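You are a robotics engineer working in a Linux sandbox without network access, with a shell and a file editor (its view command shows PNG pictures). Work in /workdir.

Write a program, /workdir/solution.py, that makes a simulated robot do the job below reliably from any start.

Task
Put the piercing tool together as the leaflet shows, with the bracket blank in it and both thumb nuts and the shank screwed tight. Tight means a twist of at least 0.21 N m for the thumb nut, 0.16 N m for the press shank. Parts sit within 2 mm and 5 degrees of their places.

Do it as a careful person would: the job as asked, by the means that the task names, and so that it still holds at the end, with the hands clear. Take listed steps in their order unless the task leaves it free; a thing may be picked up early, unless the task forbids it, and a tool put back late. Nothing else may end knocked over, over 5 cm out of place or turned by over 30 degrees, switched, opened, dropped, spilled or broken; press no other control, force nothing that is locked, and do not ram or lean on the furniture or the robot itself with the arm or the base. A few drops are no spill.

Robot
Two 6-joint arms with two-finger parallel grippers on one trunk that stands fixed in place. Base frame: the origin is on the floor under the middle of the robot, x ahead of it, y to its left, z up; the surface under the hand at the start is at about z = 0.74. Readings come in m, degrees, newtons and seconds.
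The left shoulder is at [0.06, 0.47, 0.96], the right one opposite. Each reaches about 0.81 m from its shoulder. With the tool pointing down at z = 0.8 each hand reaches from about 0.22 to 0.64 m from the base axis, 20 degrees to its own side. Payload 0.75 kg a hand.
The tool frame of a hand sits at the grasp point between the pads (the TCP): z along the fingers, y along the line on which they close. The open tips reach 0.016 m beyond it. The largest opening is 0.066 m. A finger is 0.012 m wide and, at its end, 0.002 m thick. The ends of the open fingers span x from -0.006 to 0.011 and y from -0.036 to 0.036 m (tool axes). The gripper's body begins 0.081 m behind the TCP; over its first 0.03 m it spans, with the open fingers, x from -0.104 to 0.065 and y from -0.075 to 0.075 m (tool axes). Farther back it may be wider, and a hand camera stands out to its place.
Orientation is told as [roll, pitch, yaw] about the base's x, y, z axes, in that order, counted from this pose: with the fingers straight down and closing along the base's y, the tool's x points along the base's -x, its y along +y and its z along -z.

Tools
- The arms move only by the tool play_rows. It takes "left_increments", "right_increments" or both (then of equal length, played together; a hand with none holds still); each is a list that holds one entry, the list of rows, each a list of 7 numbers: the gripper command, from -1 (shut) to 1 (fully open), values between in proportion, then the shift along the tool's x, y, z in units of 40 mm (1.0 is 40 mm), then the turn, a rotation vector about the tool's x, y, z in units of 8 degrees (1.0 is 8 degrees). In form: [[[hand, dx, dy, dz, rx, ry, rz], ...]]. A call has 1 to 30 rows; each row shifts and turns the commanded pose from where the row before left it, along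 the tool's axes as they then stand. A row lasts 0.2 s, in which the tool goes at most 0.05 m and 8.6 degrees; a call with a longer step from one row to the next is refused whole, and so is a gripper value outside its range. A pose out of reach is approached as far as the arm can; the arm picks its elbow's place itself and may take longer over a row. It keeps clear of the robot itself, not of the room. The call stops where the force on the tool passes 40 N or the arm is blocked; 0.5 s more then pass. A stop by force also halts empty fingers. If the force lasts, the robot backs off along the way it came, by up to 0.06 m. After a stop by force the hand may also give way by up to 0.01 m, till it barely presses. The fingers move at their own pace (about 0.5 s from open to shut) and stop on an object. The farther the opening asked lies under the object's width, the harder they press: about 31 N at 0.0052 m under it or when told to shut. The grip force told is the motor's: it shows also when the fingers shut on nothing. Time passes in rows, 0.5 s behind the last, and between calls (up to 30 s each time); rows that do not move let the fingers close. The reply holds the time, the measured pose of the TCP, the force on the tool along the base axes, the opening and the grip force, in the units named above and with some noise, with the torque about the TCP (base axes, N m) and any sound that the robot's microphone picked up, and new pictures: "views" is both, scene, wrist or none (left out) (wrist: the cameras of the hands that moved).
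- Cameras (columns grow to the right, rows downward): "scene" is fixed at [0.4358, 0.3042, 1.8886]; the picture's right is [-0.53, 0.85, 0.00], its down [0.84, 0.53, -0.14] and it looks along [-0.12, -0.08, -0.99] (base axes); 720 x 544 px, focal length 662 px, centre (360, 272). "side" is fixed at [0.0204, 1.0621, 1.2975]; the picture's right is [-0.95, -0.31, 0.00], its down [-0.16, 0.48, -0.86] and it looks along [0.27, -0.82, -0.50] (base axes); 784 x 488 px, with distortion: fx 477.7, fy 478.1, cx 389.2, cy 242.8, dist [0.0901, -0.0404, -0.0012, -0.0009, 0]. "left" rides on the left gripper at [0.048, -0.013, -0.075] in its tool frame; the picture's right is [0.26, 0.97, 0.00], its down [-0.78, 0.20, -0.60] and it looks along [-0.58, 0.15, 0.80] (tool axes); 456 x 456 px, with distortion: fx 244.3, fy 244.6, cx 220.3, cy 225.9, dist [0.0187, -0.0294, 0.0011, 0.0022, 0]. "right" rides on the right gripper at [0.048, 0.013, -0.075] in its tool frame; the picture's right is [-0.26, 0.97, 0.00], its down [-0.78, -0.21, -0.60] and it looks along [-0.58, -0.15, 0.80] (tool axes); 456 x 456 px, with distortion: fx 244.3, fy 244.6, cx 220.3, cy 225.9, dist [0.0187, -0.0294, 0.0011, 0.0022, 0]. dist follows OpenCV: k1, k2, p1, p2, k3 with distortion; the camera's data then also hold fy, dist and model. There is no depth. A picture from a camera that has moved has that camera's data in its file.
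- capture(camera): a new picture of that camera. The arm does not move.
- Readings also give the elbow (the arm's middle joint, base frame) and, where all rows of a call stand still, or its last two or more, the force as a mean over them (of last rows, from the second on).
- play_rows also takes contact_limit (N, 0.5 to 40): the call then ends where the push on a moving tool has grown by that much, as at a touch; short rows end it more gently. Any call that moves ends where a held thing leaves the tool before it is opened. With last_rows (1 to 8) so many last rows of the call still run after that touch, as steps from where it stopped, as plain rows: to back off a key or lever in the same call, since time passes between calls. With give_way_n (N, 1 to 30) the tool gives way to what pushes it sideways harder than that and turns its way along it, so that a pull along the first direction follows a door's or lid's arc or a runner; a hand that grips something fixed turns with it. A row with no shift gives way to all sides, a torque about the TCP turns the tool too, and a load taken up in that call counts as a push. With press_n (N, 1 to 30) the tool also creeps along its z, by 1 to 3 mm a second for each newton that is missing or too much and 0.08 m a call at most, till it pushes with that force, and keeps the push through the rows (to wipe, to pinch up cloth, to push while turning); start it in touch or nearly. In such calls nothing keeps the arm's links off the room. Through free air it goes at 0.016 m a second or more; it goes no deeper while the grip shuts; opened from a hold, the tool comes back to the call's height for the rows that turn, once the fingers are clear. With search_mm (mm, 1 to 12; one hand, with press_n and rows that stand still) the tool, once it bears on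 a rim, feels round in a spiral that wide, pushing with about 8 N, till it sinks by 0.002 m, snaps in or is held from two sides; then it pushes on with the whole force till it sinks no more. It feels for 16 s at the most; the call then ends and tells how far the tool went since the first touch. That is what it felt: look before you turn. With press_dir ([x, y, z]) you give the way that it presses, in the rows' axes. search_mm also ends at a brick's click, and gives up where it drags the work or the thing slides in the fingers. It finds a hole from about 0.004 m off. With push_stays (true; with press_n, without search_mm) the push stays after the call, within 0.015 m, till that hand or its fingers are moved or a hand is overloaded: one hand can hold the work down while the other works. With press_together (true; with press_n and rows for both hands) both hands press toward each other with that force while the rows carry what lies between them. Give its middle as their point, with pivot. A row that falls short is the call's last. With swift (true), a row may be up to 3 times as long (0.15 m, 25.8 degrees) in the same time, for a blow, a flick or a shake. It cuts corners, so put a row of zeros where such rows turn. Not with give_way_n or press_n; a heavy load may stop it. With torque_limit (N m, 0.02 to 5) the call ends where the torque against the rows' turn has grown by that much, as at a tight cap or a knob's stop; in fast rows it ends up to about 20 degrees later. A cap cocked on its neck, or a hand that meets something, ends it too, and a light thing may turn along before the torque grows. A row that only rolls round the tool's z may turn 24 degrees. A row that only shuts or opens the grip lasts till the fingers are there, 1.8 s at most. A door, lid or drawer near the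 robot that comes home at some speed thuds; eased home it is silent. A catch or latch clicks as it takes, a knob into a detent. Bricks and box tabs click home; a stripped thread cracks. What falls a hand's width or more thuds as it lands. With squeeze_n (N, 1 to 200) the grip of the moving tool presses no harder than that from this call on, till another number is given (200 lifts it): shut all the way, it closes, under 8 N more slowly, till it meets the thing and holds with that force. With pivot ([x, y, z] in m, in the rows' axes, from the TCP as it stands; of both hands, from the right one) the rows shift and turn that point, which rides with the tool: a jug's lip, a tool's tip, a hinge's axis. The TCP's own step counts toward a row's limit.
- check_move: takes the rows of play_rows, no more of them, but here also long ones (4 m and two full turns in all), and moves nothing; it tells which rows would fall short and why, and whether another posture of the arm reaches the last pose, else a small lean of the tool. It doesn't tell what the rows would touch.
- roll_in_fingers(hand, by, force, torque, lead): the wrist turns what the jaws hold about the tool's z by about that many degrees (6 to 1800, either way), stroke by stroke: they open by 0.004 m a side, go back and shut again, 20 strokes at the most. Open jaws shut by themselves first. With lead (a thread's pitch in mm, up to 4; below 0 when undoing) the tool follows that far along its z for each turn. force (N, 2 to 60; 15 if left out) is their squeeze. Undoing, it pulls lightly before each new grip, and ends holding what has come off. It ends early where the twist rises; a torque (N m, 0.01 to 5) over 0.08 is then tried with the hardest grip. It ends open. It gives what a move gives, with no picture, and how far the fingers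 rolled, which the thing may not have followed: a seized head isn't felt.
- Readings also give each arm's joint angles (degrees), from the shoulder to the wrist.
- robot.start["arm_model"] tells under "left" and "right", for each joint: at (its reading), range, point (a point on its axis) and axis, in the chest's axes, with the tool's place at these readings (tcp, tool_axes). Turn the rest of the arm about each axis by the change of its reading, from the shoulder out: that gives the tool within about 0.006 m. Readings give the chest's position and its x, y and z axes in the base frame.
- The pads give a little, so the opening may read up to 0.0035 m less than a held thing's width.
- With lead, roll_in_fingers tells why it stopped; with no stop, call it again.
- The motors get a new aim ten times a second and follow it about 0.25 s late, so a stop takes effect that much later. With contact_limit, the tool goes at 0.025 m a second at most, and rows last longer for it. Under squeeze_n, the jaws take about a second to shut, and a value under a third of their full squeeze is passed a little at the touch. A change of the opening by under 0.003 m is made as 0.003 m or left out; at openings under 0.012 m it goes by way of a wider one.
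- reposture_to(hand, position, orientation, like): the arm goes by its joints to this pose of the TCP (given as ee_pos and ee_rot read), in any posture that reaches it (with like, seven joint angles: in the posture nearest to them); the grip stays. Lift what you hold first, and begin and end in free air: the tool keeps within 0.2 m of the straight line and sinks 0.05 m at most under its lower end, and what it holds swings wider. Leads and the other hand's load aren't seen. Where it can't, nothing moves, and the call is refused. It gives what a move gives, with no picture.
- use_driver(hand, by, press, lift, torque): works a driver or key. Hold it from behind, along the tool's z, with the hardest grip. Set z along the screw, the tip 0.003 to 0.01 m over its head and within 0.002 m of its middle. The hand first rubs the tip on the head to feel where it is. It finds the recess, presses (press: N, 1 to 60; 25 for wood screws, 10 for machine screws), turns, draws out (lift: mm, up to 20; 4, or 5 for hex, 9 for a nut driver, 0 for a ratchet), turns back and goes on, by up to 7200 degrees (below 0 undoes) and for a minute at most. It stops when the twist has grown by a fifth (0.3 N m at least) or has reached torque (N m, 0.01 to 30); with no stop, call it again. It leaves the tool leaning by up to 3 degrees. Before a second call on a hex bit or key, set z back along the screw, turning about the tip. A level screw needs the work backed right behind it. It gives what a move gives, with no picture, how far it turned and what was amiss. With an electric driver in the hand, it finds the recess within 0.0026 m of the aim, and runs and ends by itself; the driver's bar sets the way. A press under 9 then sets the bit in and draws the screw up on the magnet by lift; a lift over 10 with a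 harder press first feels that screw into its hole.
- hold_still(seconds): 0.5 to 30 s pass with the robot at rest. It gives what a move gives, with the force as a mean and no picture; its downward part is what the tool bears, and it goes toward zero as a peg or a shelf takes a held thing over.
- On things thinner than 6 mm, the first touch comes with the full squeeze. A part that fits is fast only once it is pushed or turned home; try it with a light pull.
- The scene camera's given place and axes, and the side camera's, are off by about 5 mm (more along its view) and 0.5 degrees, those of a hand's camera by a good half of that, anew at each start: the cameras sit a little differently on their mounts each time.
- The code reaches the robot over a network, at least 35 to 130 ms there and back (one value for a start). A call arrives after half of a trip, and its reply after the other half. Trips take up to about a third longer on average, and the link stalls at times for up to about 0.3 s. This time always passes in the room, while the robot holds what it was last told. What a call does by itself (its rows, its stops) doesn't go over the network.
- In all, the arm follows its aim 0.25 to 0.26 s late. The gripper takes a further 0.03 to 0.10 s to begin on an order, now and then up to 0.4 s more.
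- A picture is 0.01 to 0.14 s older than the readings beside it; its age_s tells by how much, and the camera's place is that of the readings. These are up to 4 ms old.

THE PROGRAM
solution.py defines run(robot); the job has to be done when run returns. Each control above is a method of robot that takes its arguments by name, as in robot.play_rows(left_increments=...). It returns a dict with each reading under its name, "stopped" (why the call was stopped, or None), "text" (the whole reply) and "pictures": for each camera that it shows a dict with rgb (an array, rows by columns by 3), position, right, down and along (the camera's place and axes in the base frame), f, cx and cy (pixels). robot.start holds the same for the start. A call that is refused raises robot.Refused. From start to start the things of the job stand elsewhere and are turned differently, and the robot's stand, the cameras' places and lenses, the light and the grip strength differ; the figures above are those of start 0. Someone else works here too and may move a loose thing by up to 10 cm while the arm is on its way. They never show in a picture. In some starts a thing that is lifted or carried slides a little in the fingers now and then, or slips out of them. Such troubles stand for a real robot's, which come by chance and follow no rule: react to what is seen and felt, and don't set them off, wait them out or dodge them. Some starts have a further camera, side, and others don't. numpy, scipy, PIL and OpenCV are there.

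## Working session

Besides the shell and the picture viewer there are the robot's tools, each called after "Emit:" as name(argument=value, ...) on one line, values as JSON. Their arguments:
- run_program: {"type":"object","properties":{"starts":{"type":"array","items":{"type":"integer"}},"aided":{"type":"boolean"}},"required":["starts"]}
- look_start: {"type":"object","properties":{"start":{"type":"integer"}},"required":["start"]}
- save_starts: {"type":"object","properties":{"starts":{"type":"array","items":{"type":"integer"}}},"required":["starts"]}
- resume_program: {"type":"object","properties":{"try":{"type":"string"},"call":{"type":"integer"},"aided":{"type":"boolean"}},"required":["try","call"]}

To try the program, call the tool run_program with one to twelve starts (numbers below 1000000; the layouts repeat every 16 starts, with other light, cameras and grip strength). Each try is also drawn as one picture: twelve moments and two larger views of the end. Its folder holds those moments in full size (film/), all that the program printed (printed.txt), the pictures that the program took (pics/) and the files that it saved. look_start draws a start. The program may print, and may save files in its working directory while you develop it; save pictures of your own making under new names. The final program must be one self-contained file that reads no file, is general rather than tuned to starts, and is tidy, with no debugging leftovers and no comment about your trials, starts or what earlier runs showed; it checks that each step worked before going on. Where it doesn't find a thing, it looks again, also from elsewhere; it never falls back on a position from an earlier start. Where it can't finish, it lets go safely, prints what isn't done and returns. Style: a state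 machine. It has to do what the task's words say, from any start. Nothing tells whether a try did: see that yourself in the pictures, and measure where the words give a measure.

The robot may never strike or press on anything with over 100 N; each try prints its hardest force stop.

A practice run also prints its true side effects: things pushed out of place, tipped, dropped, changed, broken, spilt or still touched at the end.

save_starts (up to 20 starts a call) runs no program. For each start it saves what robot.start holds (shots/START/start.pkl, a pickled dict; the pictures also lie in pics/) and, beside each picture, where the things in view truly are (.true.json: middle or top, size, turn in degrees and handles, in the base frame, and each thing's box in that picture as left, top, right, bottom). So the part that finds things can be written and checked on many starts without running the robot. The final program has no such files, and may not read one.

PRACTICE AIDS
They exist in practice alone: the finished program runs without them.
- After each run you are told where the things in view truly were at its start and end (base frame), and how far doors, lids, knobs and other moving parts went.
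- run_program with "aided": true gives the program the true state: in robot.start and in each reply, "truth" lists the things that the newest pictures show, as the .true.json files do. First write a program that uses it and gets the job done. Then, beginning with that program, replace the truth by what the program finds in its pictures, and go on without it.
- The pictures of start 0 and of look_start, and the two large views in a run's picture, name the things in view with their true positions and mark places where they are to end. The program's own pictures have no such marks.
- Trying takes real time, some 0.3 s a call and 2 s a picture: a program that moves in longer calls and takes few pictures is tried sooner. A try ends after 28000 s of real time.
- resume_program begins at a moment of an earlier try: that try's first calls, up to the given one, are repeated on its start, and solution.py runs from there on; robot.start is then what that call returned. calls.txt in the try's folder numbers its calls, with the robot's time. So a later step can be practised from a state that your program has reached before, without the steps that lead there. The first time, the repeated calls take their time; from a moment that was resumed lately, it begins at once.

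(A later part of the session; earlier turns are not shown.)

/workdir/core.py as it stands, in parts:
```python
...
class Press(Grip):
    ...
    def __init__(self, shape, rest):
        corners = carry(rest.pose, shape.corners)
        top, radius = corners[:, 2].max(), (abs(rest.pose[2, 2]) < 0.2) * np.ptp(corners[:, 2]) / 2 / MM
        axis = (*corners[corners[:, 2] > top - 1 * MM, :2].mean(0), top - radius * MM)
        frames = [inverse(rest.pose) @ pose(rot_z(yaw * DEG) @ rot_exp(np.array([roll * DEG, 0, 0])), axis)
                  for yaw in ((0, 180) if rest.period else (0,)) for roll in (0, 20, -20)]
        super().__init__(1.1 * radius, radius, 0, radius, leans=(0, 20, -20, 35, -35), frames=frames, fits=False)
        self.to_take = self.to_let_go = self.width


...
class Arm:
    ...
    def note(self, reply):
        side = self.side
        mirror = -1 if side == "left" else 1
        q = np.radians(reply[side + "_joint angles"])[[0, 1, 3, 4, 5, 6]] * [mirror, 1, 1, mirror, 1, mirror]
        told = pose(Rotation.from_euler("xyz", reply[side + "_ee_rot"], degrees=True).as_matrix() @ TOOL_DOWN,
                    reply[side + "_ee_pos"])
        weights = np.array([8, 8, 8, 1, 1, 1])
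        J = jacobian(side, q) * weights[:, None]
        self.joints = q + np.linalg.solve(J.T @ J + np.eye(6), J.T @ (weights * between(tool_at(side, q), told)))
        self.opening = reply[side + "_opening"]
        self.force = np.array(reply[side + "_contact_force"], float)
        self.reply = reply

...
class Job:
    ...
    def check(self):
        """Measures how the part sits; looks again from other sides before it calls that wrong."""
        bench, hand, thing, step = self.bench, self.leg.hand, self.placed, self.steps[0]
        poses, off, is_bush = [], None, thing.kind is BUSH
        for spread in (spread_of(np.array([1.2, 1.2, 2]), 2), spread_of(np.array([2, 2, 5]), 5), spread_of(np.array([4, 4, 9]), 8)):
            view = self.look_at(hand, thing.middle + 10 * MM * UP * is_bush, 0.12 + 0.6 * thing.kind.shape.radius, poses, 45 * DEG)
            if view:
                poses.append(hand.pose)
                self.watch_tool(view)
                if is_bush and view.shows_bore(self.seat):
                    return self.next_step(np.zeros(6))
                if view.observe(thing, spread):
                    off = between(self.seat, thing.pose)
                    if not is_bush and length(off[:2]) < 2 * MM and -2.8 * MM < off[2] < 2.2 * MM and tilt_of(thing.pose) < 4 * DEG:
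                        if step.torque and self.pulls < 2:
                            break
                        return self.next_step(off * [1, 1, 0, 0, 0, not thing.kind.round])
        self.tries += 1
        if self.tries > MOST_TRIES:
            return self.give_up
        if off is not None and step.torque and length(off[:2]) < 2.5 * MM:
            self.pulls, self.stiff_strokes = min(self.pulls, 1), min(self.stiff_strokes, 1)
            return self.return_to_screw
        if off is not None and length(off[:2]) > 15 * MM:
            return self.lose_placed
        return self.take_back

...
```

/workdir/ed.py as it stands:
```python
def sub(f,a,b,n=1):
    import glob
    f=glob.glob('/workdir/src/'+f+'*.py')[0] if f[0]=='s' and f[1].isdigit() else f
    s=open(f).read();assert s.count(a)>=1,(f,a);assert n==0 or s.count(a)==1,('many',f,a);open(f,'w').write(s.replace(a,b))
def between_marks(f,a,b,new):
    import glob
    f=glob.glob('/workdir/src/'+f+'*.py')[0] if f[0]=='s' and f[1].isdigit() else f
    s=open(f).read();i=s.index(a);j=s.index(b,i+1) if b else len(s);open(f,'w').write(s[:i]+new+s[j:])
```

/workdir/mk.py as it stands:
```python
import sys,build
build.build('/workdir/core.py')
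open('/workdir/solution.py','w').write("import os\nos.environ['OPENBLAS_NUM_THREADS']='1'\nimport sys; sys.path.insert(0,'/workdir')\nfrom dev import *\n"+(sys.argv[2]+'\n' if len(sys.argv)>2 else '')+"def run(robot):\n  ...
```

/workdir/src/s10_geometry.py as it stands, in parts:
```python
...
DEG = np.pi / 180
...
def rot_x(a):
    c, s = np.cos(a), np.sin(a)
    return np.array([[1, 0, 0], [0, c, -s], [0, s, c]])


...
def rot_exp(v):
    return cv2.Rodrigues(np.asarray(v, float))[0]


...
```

```bash
cd /workdir && cat src/s30_picture.py src/s35_fit.py src/s40_kinematics.py src/s42_body.py src/s44_belief.py src/s47_hand.py
```

```text
# ------------------------------------------------------------------ pictures

BLOOM = 0.39  # pixels by which blur moves an edge of full contrast towards its dark side


class Picture:
    """One picture with its lens; points are given in the camera's own frame."""

    def __init__(self, data):
        self.rgb = np.asarray(data["rgb"], np.float32)
        self.height, self.width = self.rgb.shape[:2]
        self.focal = np.array([data["f"], data.get("fy", data["f"])], float)
        self.centre = np.array([data["cx"], data["cy"]], float) - 0.5
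        self.dist = np.array(data.get("dist", np.zeros(5)), float)
        self.told_pose = pose(Rotation.from_matrix(
            np.array([data["right"], data["down"], data["along"]], float).T).as_matrix(), data["position"])
        red, green, blue = np.log(cv2.GaussianBlur(self.rgb, (0, 0), 0.9) + 25).transpose(2, 0, 1)
        self.tones = np.dstack([cv2.GaussianBlur(0.4 * self.rgb.sum(2), (0, 0), 0.6),
                                130 * (red - blue), 65 * (2 * green - red - blue)])
        self._ridges = {}

    def project(self, points):
        flat = points[..., :2] / np.maximum(points[..., 2:], 1e-3)
        flat = np.clip(flat, -1.6, 1.6)
        x, y = flat[..., 0], flat[..., 1]
        k1, k2, p1, p2, k3 = self.dist
        rr = x * x + y * y
        near = np.minimum(rr, 2.0)
        k = 1 + near * (k1 + near * (k2 + near * k3))
        bent = np.stack([x * k + 2 * p1 * x * y + p2 * (rr + 2 * x * x),
                         y * k + p1 * (rr + 2 * y * y) + 2 * p2 * x * y], -1)
        return bent * self.focal + self.centre

    def covers(self, pixels, border=2):
        u, v = pixels[..., 0], pixels[..., 1]
        return (u > border) & (v > border) & (u < self.width - 1 - border) & (v < self.height - 1 - border)

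    @staticmethod
    def sample(image, pixels):
        """The image's values at a 2-D array of pixels."""
        return cv2.remap(image, pixels.astype(np.float32), None, cv2.INTER_LINEAR, borderMode=cv2.BORDER_REPLICATE)

    def ridges(self, shading):
        """For eight directions of the normal: how surely an edge passes each pixel or close by."""
        if shading not in self._ridges:
            tones = self.tones * np.array([shading, 1, 1], np.float32)
            gx, gy = cv2.Sobel(tones, -1, 1, 0) / 8, cv2.Sobel(tones, -1, 0, 1) / 8
            xx, xy, yy = (gx * gx).sum(2), (gx * gy).sum(2), (gy * gy).sum(2)
            slope, angle = np.sqrt(xx + yy), 0.5 * np.arctan2(2 * xy, xx - yy)
            pixels = np.dstack(np.meshgrid(np.arange(self.width), np.arange(self.height)))
            across = np.dstack([np.cos(angle), np.sin(angle)])
            crest = (slope >= self.sample(slope, pixels + across)) & (slope >= self.sample(slope, pixels - across))
            ridge, maps = crest * sureness(slope), []
            for k in range(8):
                thin = (ridge * np.cos(angle - k * np.pi / 8) ** 8).astype(np.float32)
                near = cv2.dilate(thin, None)
                maps.append(np.maximum(thin, np.maximum(0.75 * near, 0.3 * cv2.dilate(near, None))))
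            self._ridges[shading] = np.array(maps)
        return self._ridges[shading]

    def nearest_edges(self, pixels, normals, reach, shading):
        """For each pixel the offset along its normal to the likeliest edge, and how sure that edge is."""
        offsets = np.arange(-reach - 1, reach + 1.01, 0.5)
        line = pixels[:, None] + offsets[:, None] * normals[:, None]
        along = normals[:, None, ::-1] * [-1, 1]
        profile = sum(self.sample(self.tones, line + k * along) for k in (-1, 0, 1)) * [shading / 3, 1 / 3, 1 / 3]
        slope, offsets = np.linalg.norm(profile[:, 2:] - profile[:, :-2], axis=2), offsets[1:-1]
        crest = (slope[:, 1:-1] > slope[:, :-2]) & (slope[:, 1:-1] >= slope[:, 2:])
        merit = crest * np.sqrt(slope[:, 1:-1]) * np.exp(-(offsets[1:-1] / reach) ** 2)
        best, rows = merit.argmax(1) + 1, np.arange(len(pixels))
        before, peak, after = slope[rows, best - 1], slope[rows, best], slope[rows, best + 1]
        between_samples = np.clip(0.25 * (before - after) / np.minimum(before - 2 * peak + after, -1e-6), -0.25, 0.25)
        found = offsets[best] + between_samples
        behind, ahead = self.sample(self.tones, pixels[:, None] + (found[:, None] + [-2, 2])[..., None] * normals[:, None])[..., 0].T + 8
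        return found + BLOOM * (ahead - behind) / (ahead + behind), (merit.max(1) > 0) * sureness(peak)


def sureness(slope):
    """From 0 for a slope that grain or wood could make to 1 for a clear edge."""
    return np.clip((slope - 2.0) / 6.0, 0, 1)


# ------------------------------------------------------------------ fitting a shape's edges to a picture

class Outline:
    """The edges that a shape at the pose T (camera's frame) should show, with their motion in the picture."""

    def __init__(self, picture, shape, T, hidden):
        self.picture, self.shape = picture, shape
        eye = inverse(T)[:3, 3]
        points, tangents = shape.edges(eye)
        seen = carry(T, points)
        keep = np.nonzero((seen[:, 2] > 15 * MM) & picture.covers(picture.project(seen), 4))[0]
        keep = keep[~shape.hides(points[keep], eye)]
        keep = keep[~hidden(seen[keep])]
        self.points, self.tangents = points[keep], tangents[keep]
        self.move_to(T)
        self.in_view = self.spans.sum() >= 20

    def move_to(self, T):
        self.pose = T
        seen = carry(T, self.points)
        self.pixels = self.picture.project(seen)
        slopes = np.stack([self.picture.project(seen + 1e-5 * axis) - self.pixels for axis in np.eye(3)], 2) / 1e-5
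        run = np.einsum("nij,nj->ni", slopes, self.tangents @ T[:3, :3].T) * self.shape.spacing * MM
        self.spans = np.linalg.norm(run, axis=1) + 1e-9
        self.normals = run[:, ::-1] * [-1, 1] / self.spans[:, None]
        self.motion = np.concatenate([slopes, np.cross((seen - T[:3, 3])[:, None], slopes)], 2)
        self.across = np.einsum("ni,nij->nj", self.normals, self.motion)

    def likely_steps(self, root, count):
        """The best distinct steps of a grid over the spread root @ root.T, and whether that grid was coarse."""
        picks = np.searchsorted(np.cumsum(self.spans), (np.arange(110) + 0.5) / 110 * self.spans.sum())
        _, sizes, ways = np.linalg.svd(self.across[picks] @ root / np.sqrt(len(picks)), full_matrices=False)
        stride = 0.9
        while np.prod(2 * np.floor(3.2 * sizes / stride) + 1) > 40000:
            stride *= 1.1
        reach = np.floor(3.2 * sizes / stride)
        grid = np.stack(np.meshgrid(*[np.arange(-n, n + 1) for n in reach]), -1).reshape(-1, 6)
        steps = grid * stride / np.maximum(sizes, 1e-9)
        inside = (steps ** 2).sum(1) < 3.6 ** 2
        grid, steps = grid[inside], steps[inside] @ ways
        shifts = (steps.astype(np.float32) @ (self.motion[picks] @ root).reshape(-1, 6).T.astype(np.float32))
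        spots = (shifts + (self.pixels[picks].ravel() + 0.5).astype(np.float32)).astype(np.int32)
        turn = np.round(np.arctan2(self.normals[picks, 1], self.normals[picks, 0]) / (np.pi / 8)).astype(int) % 8
        merit = self.picture.ridges(self.shape.shading)[
            turn, spots[:, 1::2].clip(0, self.picture.height - 1), spots[:, ::2].clip(0, self.picture.width - 1)].mean(1)
        merit -= 0.005 * (steps ** 2).sum(1)
        best = []
        while len(best) < count and merit.max() > max(0.05, 0.75 * (best[0][0] if best else 0)):
            k = merit.argmax()
            best.append((merit[k], steps[k]))
            merit[((grid - grid[k]) ** 2).sum(1) * stride ** 2 < 4] = -1
        return [step for _, step in best] or [np.zeros(6)], stride > 1.3

    def settle(self, expected, root, reaches):
        """Moves the pose onto the picture's edges; sets share, the part of the outline that was found."""
        for reach in reaches:
            offsets, sure = self.picture.nearest_edges(self.pixels, self.normals, reach, self.shape.shading)
            weights = sure * np.minimum(self.spans / 4, 1) / 0.35 ** 2 / (1 + (offsets / (0.4 * reach)) ** 2) ** 2
            self.information = self.across.T @ (self.across * weights[:, None])
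            self.pull = self.across.T @ (weights * offsets) + self.information @ between(expected, self.pose)
            self.deviation = np.linalg.solve(np.eye(6) + root.T @ self.information @ root, root.T @ self.pull)
            self.found = sure * np.exp(-0.5 * (offsets / 0.8) ** 2)
            self.move_to(nudged(expected, root @ self.deviation))
        self.share = float(self.found @ self.spans / self.spans.sum())
        self.merit = self.share - 0.004 * self.deviation @ self.deviation
        return self

    @property
    def explained(self):
        """About how many pixels of the picture's edges it accounts for; edges that fall together count once."""
        mask, half = np.zeros((self.picture.height, self.picture.width), np.uint8), self.normals[:, ::-1] * [0.5, -0.5] * self.spans[:, None]
        strokes = np.stack([self.pixels - half, self.pixels + half], 1)[self.found > 0.4]
        cv2.polylines(mask, np.round(16 * strokes).astype(np.int32), False, 1, 3, cv2.LINE_8, 4)
        return mask.sum() / 5

    @property
    def worth(self):
        """How well it does against outlines of other shapes: the edges that it accounts for, less some for those it misses."""
        return self.explained - self.spans.sum() * (0.35 * (1 - self.share) + 0.004 * self.deviation @ self.deviation)


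def fit_outline(picture, shape, expected, spread, hidden):
    """The outline that fits best near the expected pose, or None where too little of it is in view."""
    values, vectors = np.linalg.eigh(spread)
    root = vectors * np.sqrt(np.maximum(values, 0))

    def settled(T, reaches):
        outline = Outline(picture, shape, T, hidden)
        return outline.settle(expected, root, reaches) if outline.in_view else None

    centre, best = Outline(picture, shape, expected, hidden), None
    for scale in (1.0, 0.3):
        if not centre.in_view:
            break
        steps, coarse = centre.likely_steps(scale * root, 4)
        rivals = [settled(nudged(centre.pose, scale * root @ step), (3, 2, 2, 1.5)) for step in steps] + [best]
        centre = best = max(filter(None, rivals), key=lambda outline: outline.merit, default=None)
        if best is None or not coarse:
            break
    return best and settled(best.pose, (2, 1.5, 1.5))


# ------------------------------------------------------------------ kinematics

SIDES = ("left", "right")
SHOULDER = {"left": np.array([0.06, 0.47, 0.96]), "right": np.array([0.06, -0.47, 0.96])}
UPPER_ARM, FOREARM, HAND = np.array([0.06, 0.0, 0.3]), 0.3, 0.1997
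ELBOW_STRAIGHT = np.arctan2(UPPER_ARM[0], UPPER_ARM[2])
LOWEST_JOINTS = np.array([-120, -70, 20, -130, 15, -168]) * DEG
HIGHEST_JOINTS = np.array([120, 68.5, 160, 130, 122, 168]) * DEG
LIFTING_LIMIT = 12.5  # N m on the shoulder


def chain(side, q):
    """The tool's pose at the joints q, with a point on each joint's axis and the axes."""
    waist = rot_z(q[0])
    upper = waist @ rot_y(q[1])
    fore = upper @ rot_y(q[2])
    rolled = fore @ rot_z(q[3])
    R = rolled @ rot_y(q[4]) @ rot_z(q[5])
    shoulder = SHOULDER[side]
    elbow = shoulder + upper @ UPPER_ARM
    wrist = elbow + FOREARM * fore[:, 2]
    return (pose(R, wrist + HAND * R[:, 2]), np.array([shoulder, shoulder, elbow, wrist, wrist, wrist]),
            np.array([UP, waist[:, 1], waist[:, 1], fore[:, 2], rolled[:, 1], R[:, 2]]))


def tool_at(side, q):
    return chain(side, q)[0]


def jacobian(side, q):
    T, points, axes = chain(side, q)
    return np.vstack([np.cross(axes, T[:3, 3] - points).T, axes.T])


def joints_for(side, T):
    """The joints for tool poses (..., 4, 4); beyond reach the elbow comes out straight."""
    R = T[..., :3, :3]
    wrist = T[..., :3, 3] - HAND * R[..., 2] - SHOULDER[side]
    upper = length(UPPER_ARM)
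    bend = np.arccos(np.clip(((wrist ** 2).sum(-1) - upper ** 2 - FOREARM ** 2) / (2 * upper * FOREARM), -1, 1))
    waist = np.arctan2(wrist[..., 1], wrist[..., 0])
    shoulder = (np.arctan2(np.hypot(wrist[..., 0], wrist[..., 1]), wrist[..., 2]) - ELBOW_STRAIGHT
                - np.arctan2(FOREARM * np.sin(bend), upper + FOREARM * np.cos(bend)))
    elbow = bend + ELBOW_STRAIGHT
    cw, sw, cp, sp = np.cos(waist), np.sin(waist), np.cos(shoulder + elbow), np.sin(shoulder + elbow)
    fore = np.stack([np.stack([cw * cp, sw * cp, -sp], -1), np.stack([-sw, cw, 0 * cw], -1),
                     np.stack([cw * sp, sw * sp, cp], -1)], -2)
    M = fore @ R
    return np.stack([waist, shoulder, elbow, np.arctan2(M[..., 1, 2], M[..., 0, 2]),
                     np.arccos(np.clip(M[..., 2, 2], -1, 1)), np.arctan2(M[..., 2, 1], -M[..., 2, 0])], -1)


def strain(q):
    """What a posture costs: little in the middle of the joints' ranges, infinity beyond them."""
    room = np.minimum(q - LOWEST_JOINTS, HIGHEST_JOINTS - q)
    comfort = np.array([10, 8, 20, 70, 25, 25]) * DEG
    return np.where(room.min(-1) < 0, np.inf, (np.clip(1 - room / comfort, 0, 1) ** 2).sum(-1))


def shoulder_load(q, payload):
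    """The torque (N m) on the shoulder in postures (..., 6) with a payload (N) in the hand."""
    _, shoulder, elbow, roll, pitch, _ = np.moveaxis(q, -1, 0)
    to_elbow = length(UPPER_ARM) * np.sin(shoulder + ELBOW_STRAIGHT)
    to_wrist = to_elbow + FOREARM * np.sin(shoulder + elbow)
    to_tool = to_wrist + HAND * (np.sin(shoulder + elbow) * np.cos(pitch) + np.cos(shoulder + elbow) * np.cos(roll) * np.sin(pitch))
    return 8.5 * (to_elbow + to_wrist) + (3.07 + payload) * to_tool


def gravity_load(side, q):
    """The torques (N m) that the arm's own weight puts on its joints."""
    T, points, axes = chain(side, q)
    shoulder, elbow, wrist = points[1:4]
    masses = ((0.79, shoulder + 0.75 * (elbow - shoulder), 2), (0.32, elbow + 0.35 * (wrist - elbow), 3),
              (0.41, elbow + 0.84 * (wrist - elbow), 4), (0.12, wrist + 0.047 * T[:3, 2], 5),
              (0.6, wrist + 0.095 * T[:3, 2] - 0.015 * T[:3, 0], 6))
    load = np.zeros(6)
    for mass, centre, carried_by in masses:
        arms = centre - points[:carried_by]
        load[:carried_by] += 9.81 * mass * (axes[:carried_by, 1] * arms[:, 0] - axes[:carried_by, 0] * arms[:, 1])
    return load


# ------------------------------------------------------------------ the robot's own body (mm)

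TRUNK = Shape(50).box(-330, 168, -640, 640, 775, 835)
HAND_BODY = Shape(50).box(-104, 65, -75, 75, -111, -81).box(-130, 45, -45, 45, -215, -111)


def arm_shape(side, q):
    """Rough solids round the links of an arm, in the base frame."""
    T, points, _ = chain(side, q)
    shape, cube = Shape(), 45 * (np.indices((2, 2, 2)).reshape(3, -1).T * 2 - 1)
    for a, b in ((points[0] - 0.1 * UP, points[0]), points[1:3], points[2:4]):
        shape.solid(np.vstack([a / MM + cube, b / MM + cube]))
    for corners, _ in HAND_BODY.solids + finger_shape(WIDEST).solids:
        shape.solid(carry(T, corners) / MM)
    return shape


# ------------------------------------------------------------------ what is believed about poses

class Belief:
    """A Kalman filter over the arms' errors, the cameras' mounts and the things' poses."""

    def __init__(self):
        self.members = []
        self.spread = np.zeros((0, 0))

    def _slot(self, member):
        start = sum(other.size for other in self.members[:self.members.index(member)])
        return slice(start, start + member.size)

    def add(self, member, spread):
        self.members.append(member)
        self.spread = linalg.block_diag(self.spread, spread)

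    def remove(self, member):
        slot = self._slot(member)
        self.spread = np.delete(np.delete(self.spread, slot, 0), slot, 1)
        self.members.remove(member)

    def spread_of(self, member):
        return self.spread[self._slot(member), self._slot(member)].copy()

    def rows_of(self, member):
        return np.eye(member.size, len(self.spread), self._slot(member).start)

    def redefine(self, member, rows, noise):
        """From now on the member's error is what rows make of all errors, with some noise."""
        slot, shared = self._slot(member), rows @ self.spread
        self.spread[slot], self.spread[:, slot] = shared, shared.T
        self.spread[slot, slot] = shared @ rows.T + noise

    def update(self, rows, information, pull, only=None):
        """Takes in a measurement; with only, all other members stay as they are."""
        shared = self.spread @ rows.T
        gain = shared @ np.linalg.inv(np.eye(len(rows)) + information @ rows @ shared)
        learns = self.rows_of(only).any(0) if only else np.ones(len(shared), bool)
        self.spread -= gain @ information @ shared.T * (learns | learns[:, None])
        self.spread = (self.spread + self.spread.T) / 2
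        step = gain @ pull
        for member in [only] if only else self.members:
            member.correct(step[self._slot(member)])


class Room:
    """The robot's base frame."""

    def __init__(self, belief):
        self.belief, self.pose = belief, np.eye(4)

    def rows(self):
        return np.zeros((6, len(self.belief.spread)))


class Frame:
    """A pose that is fixed to a parent; rows() tells how it depends on the belief's errors."""
    size = 6

    def __init__(self, parent, local, spread):
        self.belief, self.parent, self.local = parent.belief, parent, local
        self.belief.add(self, spread)

    @property
    def pose(self):
        return self.parent.pose @ self.local

    def rows(self):
        R = self.parent.pose[:3, :3]
        return lever(R @ self.local[:3, 3]) @ self.parent.rows() + axes_change(R) @ self.belief.rows_of(self)

    def correct(self, step):
        self.local = nudged(self.local, step)

    def seen_from(self, other):
        T, C = self.pose, other.pose
        return inverse(C) @ T, axes_change(C[:3, :3].T) @ (self.rows() - lever(T[:3, 3] - C[:3, 3]) @ other.rows())

    def attach(self, parent):
        """Keeps its pose and goes with another parent from now on."""
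        local, rows = self.seen_from(parent)
        self.belief.redefine(self, rows, 0)
        self.parent, self.local = parent, local

    def put(self, parent, local, spread):
        self.belief.redefine(self, 0 * self.belief.rows_of(self), spread)
        self.parent, self.local = parent, local

    def loosen(self, spread):
        self.belief.redefine(self, self.belief.rows_of(self), spread)


# ------------------------------------------------------------------ where a hand truly is

JOINT_ERRORS = np.array([0.8, 1.2, 2.0, 2.0, 3.0, 2.5]) * DEG
JOINT_GIVE = np.array([0.0, 0.1, 0.15, 0.5, 0.5, 0.0]) * DEG  # for each N m
DRIFT, DRIFT_RANGE = spread_of(0.8, 0.25), 0.08
ARM_ERRORS = linalg.block_diag(np.diag(JOINT_ERRORS ** 2), np.diag(JOINT_GIVE ** 2), DRIFT)


class Hand(Arm):
    """An arm with its errors: an offset and some give in each joint, and a drift that changes along the way."""
    size = 18

    def __init__(self, robot, side, belief):
        self.belief, self.errors = belief, np.zeros(18)
        self.read_pose = None
        belief.add(self, ARM_ERRORS)
        super().__init__(robot, side)
        mount = inverse(self.read_pose) @ Picture(robot.start["pictures"][side]).told_pose
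        self.camera = Frame(self, mount, spread_of(2.5, 0.3))
        self.held = None

    def note(self, reply):
        super().note(reply)
        before, self.read_pose = self.read_pose, tool_at(self.side, self.joints)
        if before is not None:
            step = between(before, self.read_pose)
            self.forget_drift(length(step[:3]) + 0.1 * length(step[3:]))

    def forget_drift(self, way):
        kept = np.concatenate([np.ones(12), np.full(6, np.exp(-way / DRIFT_RANGE))])
        self.belief.redefine(self, kept[:, None] * self.belief.rows_of(self),
                             linalg.block_diag(np.zeros((12, 12)), (1 - kept[-1] ** 2) * DRIFT))
        self.correct((kept - 1) * self.errors)

    def unlearn(self):
        self.belief.redefine(self, 0 * self.belief.rows_of(self), ARM_ERRORS)
        self.correct(-self.errors)

    def correct(self, step):
        self.errors = self.errors + step
        self.__dict__.pop("pose", None)

    def joint_errors(self, q):
        return self.errors[:6] + self.errors[6:12] * gravity_load(self.side, q)

    @property
    def true_joints(self):
        return self.joints + self.joint_errors(self.joints)

    def pose(self):
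        return nudged(tool_at(self.side, self.true_joints), self.errors[12:])

    def rows(self):
        J = jacobian(self.side, self.true_joints)
        return np.hstack([J, J * gravity_load(self.side, self.joints), np.eye(6)]) @ self.belief.rows_of(self)

    @property
    def business_end(self):
        """The point of the tool's frame that meets things first: the foot of what it holds, or the fingertips."""
        return self.held.local[:3, 3] if self.held else np.array([PAD_MIDDLE, 0, TIPS])

    def hold(self, thing):
        self.held, self.payload = thing, thing.kind.weight if thing else 0.0

    def reading_at(self, T):
        """The joints' readings at which the tool truly is at T."""
        q = joints_for(self.side, nudged(T, -self.errors[12:]))
        return q - self.joint_errors(q)

    def line_to(self, T, point):
        """The readings along the straight way of the tool to T, where the point of its frame has to be right."""
        step = between(self.pose, T)
        if length(step[:3]) < 14 * MM and length(step[3:]) < 4 * DEG:
            return [self._short_step(step, point)]
        count = int(length(step[:3]) / (8 * MM) + length(step[3:]) / (3 * DEG)) + 1
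        return [self.reading_at(nudged(self.pose, step * (k + 1) / count)) for k in range(count)]

    def _short_step(self, step, point):
        """Leaves a big joint at rest, above all one that would have to turn back, where a slight lean makes up for it."""
        scale = lever(self.pose[:3, :3] @ point) / np.array([[0.2 * MM] * 2 + [0.9 * MM] + [0.5 * DEG] * 2 + [0.2 * DEG]]).T
        J, wanted, rivals = scale @ jacobian(self.side, self.true_joints), scale @ step, []
        for used in np.ndindex(2, 2, 2):
            used = np.array(used + (1, 1, 1))
            change = used * np.linalg.solve((J * used).T @ (J * used) + np.eye(6) / (20 * DEG) ** 2, (J * used).T @ wanted)
            cost = length(J @ change - wanted) ** 2 + 0.4 * used.sum() + 1.5 * (change * self.heading < 0)[:3].sum()
            rivals.append((cost, self.joints + change))
        return min(rivals, key=lambda rival: rival[0])[1]
```

```bash
cd /workdir && cat > e1.py <<'E'
from ed import *
sub('s27','rot_exp(np.array([roll * DEG, 0, 0]))','rot_x(roll * DEG)')
sub('s45','''        self.force = np.array(reply[side + "_contact_force"], float)
''','')
sub('s80','''        bench, hand, thing, step = self.bench, self.leg.hand, self.placed, self.steps[0]
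        poses, off, is_bush''','''        hand, thing, step = self.leg.hand, self.placed, self.steps[0]
        poses, off, is_bush''')
s=open('src/s10_geometry.py').read()
if not s.startswith('"""'):
    open('src/s10_geometry.py','w').write('''"""Puts the piercing tool together as the leaflet shows, and screws the thumb nuts and the shank tight.

Things are found by fitting the edges of their shapes to the pictures. The same fits tell where the soft arms truly
are and how a part sits in the fingers. Job, at the end, is the state machine that takes the leaflet's steps in order:
it picks a part, turns it over on the table if need be, guides it onto its seat and checks how it sits.
"""
'''+s)
s=open('dev.py').read()
s=s.replace("h.force","np.array(h.reply[h.side+'_contact_force'])")
open('dev.py','w').write(s)
E
python e1.py && grep -n "contact_force" dev.py | cut -c1-120; python mk.py && python -c "import dev" && cat src/s50_table.py src/s55_clear.py
```

```text
104:    G.rec.append(dict(call=G.calls,side=h.side,q0=q0,goal=path[-1],q=h.joints,aim=h.aim,bias=h.bias.copy(),heading=h
105:    log(f'   move {h.side[0]} {d*1e3:.1f} off',between(T,h.read_pose)*U,'F',np.array(h.reply[h.side+'_contact_force'
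# ------------------------------------------------------------------ finding things on the table

CELL = 2 * MM
SMALL = 40 * MM  # a part's radius
MAP_CORNER, MAP_SIZE = np.array([-0.1, -0.9]), (560, 950)  # rows run along x, columns along y
MAP_POINTS = np.dstack([*np.meshgrid(*[c + CELL * np.arange(n) for c, n in zip(MAP_CORNER, MAP_SIZE)], indexing="ij"),
                        np.full(MAP_SIZE, TABLE)]).astype(np.float32)


def disc(radius):
    size = 2 * int(round(radius / CELL)) + 1
    return cv2.getStructuringElement(cv2.MORPH_ELLIPSE, (size, size))


def fill_hull(image, cells, value=1):
    """Fills the convex hull of (row, column) points, given with fractions."""
    hull = cv2.convexHull(np.round(np.clip(cells[:, ::-1], -8000, 8000) * 16).astype(np.int32))
    cv2.fillConvexPoly(image, hull, value, cv2.LINE_8, 4)


def patches(mask):
    """The area (cells) and the middle of each patch of the mask, the largest first."""
    _, _, stats, middles = cv2.connectedComponentsWithStats(mask)
    found = [(area, np.append(MAP_CORNER + CELL * middle[::-1], TABLE)) for area, middle in zip(stats[1:, cv2.CC_STAT_AREA], middles[1:])]
    return sorted(found, key=lambda patch: -patch[0])


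def ramp(values, low, high):
    return np.clip((values - low) / (high - low), 0, 1).astype(np.float32)


class Find:
    """A kind of thing that may rest at a place, with how well its silhouette explains what is seen there."""

    def __init__(self, kind, rest, place, gain, likeness):
        self.kind, self.rest, self.place, self.gain, self.likeness = kind, rest, place, gain, likeness
        self.pose = rest.at(*place)


class TableView:
    """A picture laid out on the table's plane, with a measure of what is not bare wood."""

    def __init__(self, picture, camera, screens):
        self.eye = camera[:3, 3]
        seen = carry(inverse(camera), MAP_POINTS)
        pixels = picture.project(seen)
        sharp = (np.linalg.norm(seen, axis=2) * np.sqrt(np.linalg.norm(seen, axis=2) / (self.eye[2] - TABLE))
                 < 3.4 * MM * picture.focal[0])
        self.known = picture.covers(pixels) & (seen[..., 2] > 0.02) & sharp
        for shape, T, margin in screens:
            self.known &= ~self.silhouette(shape, T, margin)
        self.in_sight = self.known.copy()
        logs = self.logs = np.log(picture.sample(cv2.GaussianBlur(picture.rgb, (0, 0), 0.8), pixels) + 8)
        warmth, greenness = logs[..., 0] - logs[..., 2], 2 * logs[..., 1] - logs[..., 0] - logs[..., 2]
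        x, y = MAP_POINTS[..., 0], MAP_POINTS[..., 1]
        middle = self.known & (x > 0.2) & (x < 0.75) & (y > -0.4) & (y < 0.7)
        if middle.sum() < 500:
            middle = np.ones(MAP_SIZE, bool)
        wood = middle & (warmth > np.percentile(warmth[middle], 80) - 0.15)
        warmth, greenness = warmth - np.median(warmth[wood]), greenness - np.median(greenness[wood])
        self.wood = self._largest_areas(self.known & (np.abs(warmth) < 0.12) & (np.abs(greenness) < 0.09))
        top = np.zeros(MAP_SIZE, np.uint8)
        if self.wood.any():
            fill_hull(top, np.argwhere(self.wood & ~ndimage.binary_erosion(self.wood)))
        self.top = top > 0
        self.known &= cv2.erode(top, disc(4 * MM)) > 0
        light, weight = logs.mean(2), self.wood.astype(np.float32)
        near = [cv2.blur(m, (17, 17)) + 0.01 * cv2.blur(m, (81, 81)) for m in (light * weight, weight)]
        self.light = light - near[0] / np.maximum(near[1], 1e-6)
        glare = ramp(logs[..., 0], np.log(235), np.log(255))
        brass, red = ramp(greenness + 0.12 * glare, 0.09, 0.22), ramp(-greenness, 0.25, 0.5)
        self.matter = np.max([ramp(-warmth, 0.07, 0.27), ramp(-self.light, 0.35, 0.7), ramp(self.light, 0.2, 0.45), brass, red], 0)
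        blinding = ramp(logs.min(2), np.log(205), np.log(240))  # either metal may mirror the lamp
        self.colours = {"brass": np.maximum(brass, blinding), "yellow": brass, "red": red,
                        "steel": np.clip(self.matter - brass - red, 0, 1), "orange": ramp(warmth, 0.05, 0.12) * (1 - brass) * (1 - red)}

    @staticmethod
    def _largest_areas(mask):
        _, labels, stats, _ = cv2.connectedComponentsWithStats(cv2.morphologyEx(mask.astype(np.uint8), cv2.MORPH_OPEN, disc(4 * MM)))
        return (labels > 0) & (stats[labels, cv2.CC_STAT_AREA] * CELL ** 2 > 0.004)

    def _cast(self, shape, T):
        """For each solid, the cells on which its corners fall as seen from the eye."""
        for corners, _ in shape.solids:
            points = carry(T, corners)
            stretch = (self.eye[2] - TABLE) / np.maximum(self.eye[2] - points[:, 2:], 4 * MM)
            yield (self.eye[:2] + (points[:, :2] - self.eye[:2]) * stretch - MAP_CORNER) / CELL

    def silhouette(self, shape, T, margin=0.0):
        mask = np.zeros(MAP_SIZE, np.uint8)
        for cells in self._cast(shape, T):
            fill_hull(mask, cells)
        return (cv2.dilate(mask, disc(margin)) if margin else mask) > 0

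    def _template(self, shape, T):
        """The softened silhouette with a border, and the cell at which it begins."""
        solids = list(self._cast(shape, T))
        cells = np.vstack(solids)
        low = np.maximum(np.floor(cells.min(0)).astype(int) - 5, -200)
        size = np.minimum(np.ceil(cells.max(0)).astype(int) + 6, np.array(MAP_SIZE) + 200) - low
        fine = 3 if size.max() < 150 else 1
        mask = np.zeros(np.maximum(size, 1) * fine, np.float32)
        for cells in solids:
            fill_hull(mask, (cells - low + 0.5) * fine - 0.5)
        mask = cv2.resize(mask, None, fx=1 / fine, fy=1 / fine, interpolation=cv2.INTER_AREA)
        return cv2.GaussianBlur(mask, (0, 0), 0.6), low

    @staticmethod
    def _window(image, low, size):
        return cv2.warpAffine(image, np.array([[1.0, 0, -low[1]], [0, 1.0, -low[0]]]), (int(size[1]), int(size[0])),
                              flags=cv2.INTER_NEAREST)

    def match(self, kind, rest, place, reach, yaws, free):
        """The best place for kind within reach of place, judged on the free cells; None if nothing there is like it."""
        weight = free.astype(np.float32)
        matter = (self.colours["orange"] if kind.colour == "orange" else self.matter) * weight
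        least_seen, slack, best = 0.12 if kind is LEAFLET else 0.62, np.ceil(np.ones(2) * reach / CELL).astype(int), None
        for yaw in yaws:
            template, low = self._template(kind.shape, rest.at(place[0], place[1], yaw))
            window = low - slack, np.array(template.shape) + 2 * slack
            overlap = cv2.matchTemplate(self._window(matter, *window), template, cv2.TM_CCORR)
            energy = np.maximum(cv2.matchTemplate(self._window(weight, *window), template ** 2, cv2.TM_CCORR), 1e-3)
            seen = energy / max((template ** 2).sum(), 1e-3)
            gain = np.where(seen > least_seen, overlap ** 2 / energy * (1 if kind is LEAFLET else np.sqrt(seen)), 0)
            step = np.array(np.unravel_index(gain.argmax(), gain.shape))
            if gain.max() > (best[0] if best else 0):
                best = gain.max(), yaw, step - slack, template, low, overlap[tuple(step)], energy[tuple(step)]
        if best is None:
            return None
        gain, yaw, step, template, low, overlap, energy = best
        around = self._window(matter, low + step, template.shape) * cv2.dilate((template > 0.5).astype(np.uint8), disc(8 * MM))
        likeness = overlap / np.sqrt(energy * (around ** 2).sum() + 1e-6)
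        share, yellow = ((self._window(self.colours[name] * weight, low + step, template.shape) * template).sum() / overlap
                         for name in (kind.colour, "yellow"))
        if overlap < (0.4 if energy < 250 else 0.6) * energy or likeness < 0.72:
            return None
        if share < (0.2 if kind.colour == "brass" else 0.4) or (kind.colour == "steel" and kind is not LEAFLET and yellow > 0.15):
            return None
        return Find(kind, rest, (*(np.array(place[:2]) + step * CELL), yaw), gain * rest.odds, likeness)

    def match_all_ways(self, kind, rest, place, reach, free):
        stride = np.clip(4 * MM / kind.shape.radius, 4 * DEG, 12 * DEG)
        yaws = np.arange(-125, -54, 5) * DEG if kind is LEAFLET else np.arange(0, rest.period + 1e-6, stride)
        find = self.match(kind, rest, place, reach, yaws, free)
        for _ in range(2):
            if find:
                yaws = find.place[2] + (np.linspace(-1, 1, 7) * stride if rest.period else np.zeros(1))
                find = self.match(kind, rest, find.place, 0.15 * kind.shape.radius + 4 * MM, yaws, free)
        return find

    def search(self, kinds, free):
        """What rests on the free cells: of the kinds, those that explain the patches there best."""
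        finds, free, tried = [], free.copy(), {}
        for _ in range(3):
            rivals = []
            for colour in sorted({kind.colour for kind in kinds}):
                patches = cv2.morphologyEx(((self.colours[colour] > 0.4) & free).astype(np.uint8), cv2.MORPH_CLOSE, disc(2 * MM))
                for column, row, columns, rows, area in cv2.connectedComponentsWithStats(patches)[2][1:]:
                    key = colour, column, row, columns, rows, area
                    if area >= 14 and key not in tried:
                        tried[key] = self._explain([k for k in kinds if k.colour == colour], key, free)
                        rivals += tried[key]
            for find in sorted(rivals, key=lambda rival: -rival.gain):
                cells = self.silhouette(find.kind.shape, find.pose)
                if find.kind is LEAFLET:
                    fits = all(other.kind is not LEAFLET for other in finds)
                else:
                    fits = (free & cells).sum() > 0.7 * (self.known & cells).sum() and (
                        find.kind.shape.radius > SMALL or self.shows(find.kind.shape, find.pose, 0.55 if find.likeness > 0.9 else 0.85))
                if fits:
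                    finds.append(find)
                    free &= ~self.silhouette(find.kind.shape, find.pose, 12 * MM if find.kind is LEAFLET else 4 * MM)
        return finds

    def _explain(self, kinds, patch, free):
        _, column, row, columns, rows, area = patch
        middle = MAP_CORNER + CELL * np.array([row + rows / 2, column + columns / 2])
        finds = []
        for kind in kinds:
            for rest in [rest for rest in kind.rests if rest.odds]:
                height = carry(rest.pose, kind.shape.middle)[2] * (kind is not LEAFLET)
                place = middle + (self.eye[:2] - middle) * min(height / (self.eye[2] - TABLE), 0.8)
                size = self._template(kind.shape, rest.at(*place, -90 * DEG))[0].sum()
                if (0.1 if kind is LEAFLET else 0.3) * size < area < 14 * size:
                    reach = CELL * np.array([rows, columns]) / 2 + 0.25 * kind.shape.radius
                    finds.append(self.match_all_ways(kind, rest, place, reach, free))
        return [find for find in finds if find]

    def shows(self, shape, T, share=0.85):
        """Whether that share of a thing there, with the table round it, would be in plain view."""
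        cells = self.silhouette(shape, T, 6 * MM)
        return (cells & self.known).sum() > share * cells.sum()

    def bare(self, shape, T, reach):
        """Whether nothing within reach of there fills such a thing's silhouette."""
        template, low = self._template(shape, T)
        slack = int(reach / CELL)
        matter = np.maximum(self.matter, self.colours["orange"])
        window = self._window(np.where(self.known, matter, np.float32(0.5)), low - slack, np.array(template.shape) + 2 * slack)
        return cv2.matchTemplate(window, template, cv2.TM_CCORR).max() < 0.3 * (template ** 2).sum()

    def likeness(self, image, shape, T):
        """How well the silhouette matches the image, from 0 to 1, and the pose near T at which it does so best."""
        template, low = self._template(shape, T)
        slack = 1 + int(0.15 * shape.radius / CELL)
        window = self._window(image, low - slack, np.array(template.shape) + 2 * slack)
        match = cv2.matchTemplate(window, template, cv2.TM_CCORR) / np.sqrt((template ** 2).sum() * (window ** 2).sum() + 1e-6)
        step = np.array(np.unravel_index(match.argmax(), match.shape)) - slack
        return match.max(), shifted(T, np.append(step * CELL, 0))

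    def lightness(self, shape, T):
        cells = self.silhouette(shape, T) & self.known
        return float(np.median(self.light[cells])) if cells.any() else 0.0


# ------------------------------------------------------------------ keeping clear of things

FAR_ENOUGH = 30 * MM


def lattice(first, second, *counts):
    """Points all through the solid between two rectangles."""
    u, v, w = (grid.reshape(-1, 1) for grid in np.meshgrid(*[np.linspace(0, 1, n) for n in counts]))
    a, b, c, d = first[:, None] * (1 - w) + second[:, None] * w
    return ((a * (1 - u) + b * u) * (1 - v) + (d * (1 - u) + c * u) * v) * MM


def hand_points(side, opening):
    """Points all over a hand in the tool's frame, and the margin that each has to keep."""
    y, camera = opening / MM / 2, -13 if side == "left" else 13
    fingers, body = [], []
    for s in (1, -1):
        knuckle = rectangle(-20, 18, s * (y + 4.9), s * (y + 25.3), -35)
        fingers.append(lattice(rectangle(-1.9, 8.4, s * y, s * (y + 2.5), 16.5), knuckle, 3, 2, 10))
        body.append(lattice(rectangle(-26, 28, s * (y + 9), s * (y + 28), -48),
                            rectangle(-28, 15, s * (y + 9), s * (y + 32), -75), 4, 2, 3))
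    for (x0, x1, y0, y1, z0, z1), counts in (((-37, 30, -75, 75, -81, -81), (7, 11, 1)),
                                             ((38, 65, camera - 10, camera + 10, -68, -90), (3, 3, 2)),
                                             ((-113, -60, -22, 22, -96, -134), (4, 4, 2)),
                                             ((-38, 30, -35, 35, -110, -230), (2, 3, 5))):
        body.append(lattice(rectangle(x0, x1, y0, y1, z0), rectangle(x0, x1, y0, y1, z1), *counts))
    fingers, body = np.vstack(fingers), np.vstack(body)
    return np.vstack([fingers, body]), np.concatenate([np.zeros(len(fingers)), np.full(len(body), 3 * MM)])


def part_points(shape):
    return np.vstack([shape.corners, shape.points[::4]])


def carry_all(poses, points):
    return (points @ poses[:, :3, :3].transpose(0, 2, 1) + poses[:, None, :3, 3]).astype(np.float32)


def room_by_trunk(side, tools):
    """How far the hand stays from where the robot holds it off its trunk, which it does as if the fingers were open."""
    points = hand_points(side, WIDEST)[0]
    ahead, above = (tools[:, axis, :3] @ points.T + tools[:, axis, 3:] - TRUNK.corners[:, axis].max() for axis in (0, 2))
    return np.hypot(np.maximum(ahead, 0), np.maximum(above, 0)).min(1) - 15 * MM


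class Obstacles:
    """Solids, each continued straight down to the table: what is clear of them can be reached from above."""

    def __init__(self, bodies):
        self.groups = []
        for shape, T, margin in bodies:
            solids = []
            for corners, _ in shape.solids:
                tops = carry(T, corners)
                planes = ConvexHull(np.vstack([tops, tops * [1, 1, 0]])).equations
                solids.append((np.unique(planes.round(6), axis=0) - [0, 0, 0, margin]).astype(np.float32))
            corners = carry(T, shape.corners)
            self.groups.append(((corners.min(0) - margin) * [1, 1, 0], corners.max(0) + margin, solids))

    def gaps(self, points, far=FAR_ENOUGH):
        """The distance of each point from the nearest solid, told up to far."""
        flat = points.reshape(-1, 3)
        gaps, least, most = np.full(len(flat), far, np.float32), flat.min(0) - far, flat.max(0) + far
        x, y, z = np.ascontiguousarray(flat.T)
        for low, high, solids in self.groups:
            if (low < most).all() and (high > least).all():
                near = np.nonzero((z < high[2] + far) & (x > low[0] - far) & (x < high[0] + far)
                                  & (y > low[1] - far) & (y < high[1] + far))[0]
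                close = flat[near].T
                gaps[near] = np.min([gaps[near]] + [(planes[:, :3] @ close + planes[:, 3:]).max(0) for planes in solids], 0)
        return gaps.reshape(points.shape[:-1])

    def crowding(self, side, opening, tools, least=0.5 * MM):
        """What it costs to have the hand at each of the poses: infinity where it keeps less than the least gap."""
        points, margins = hand_points(side, opening)
        points = carry_all(tools, points)
        gaps, by_trunk = self.gaps(points, 12 * MM), room_by_trunk(side, tools)
        closeness = np.maximum(1 - (gaps - margins) / (8 * MM), 0) ** 2
        over_table = (points[..., 2] - TABLE - 2.5 * margins).min(1)
        costs = 2 * closeness.max(1) ** 2 + 0.1 * closeness.sum(1) + 4 * np.maximum(1 - by_trunk / (12 * MM), 0) ** 2
        return np.where((gaps.min(1) < least) | (over_table < 0.3 * MM) | (by_trunk < 0), np.inf, costs)
```

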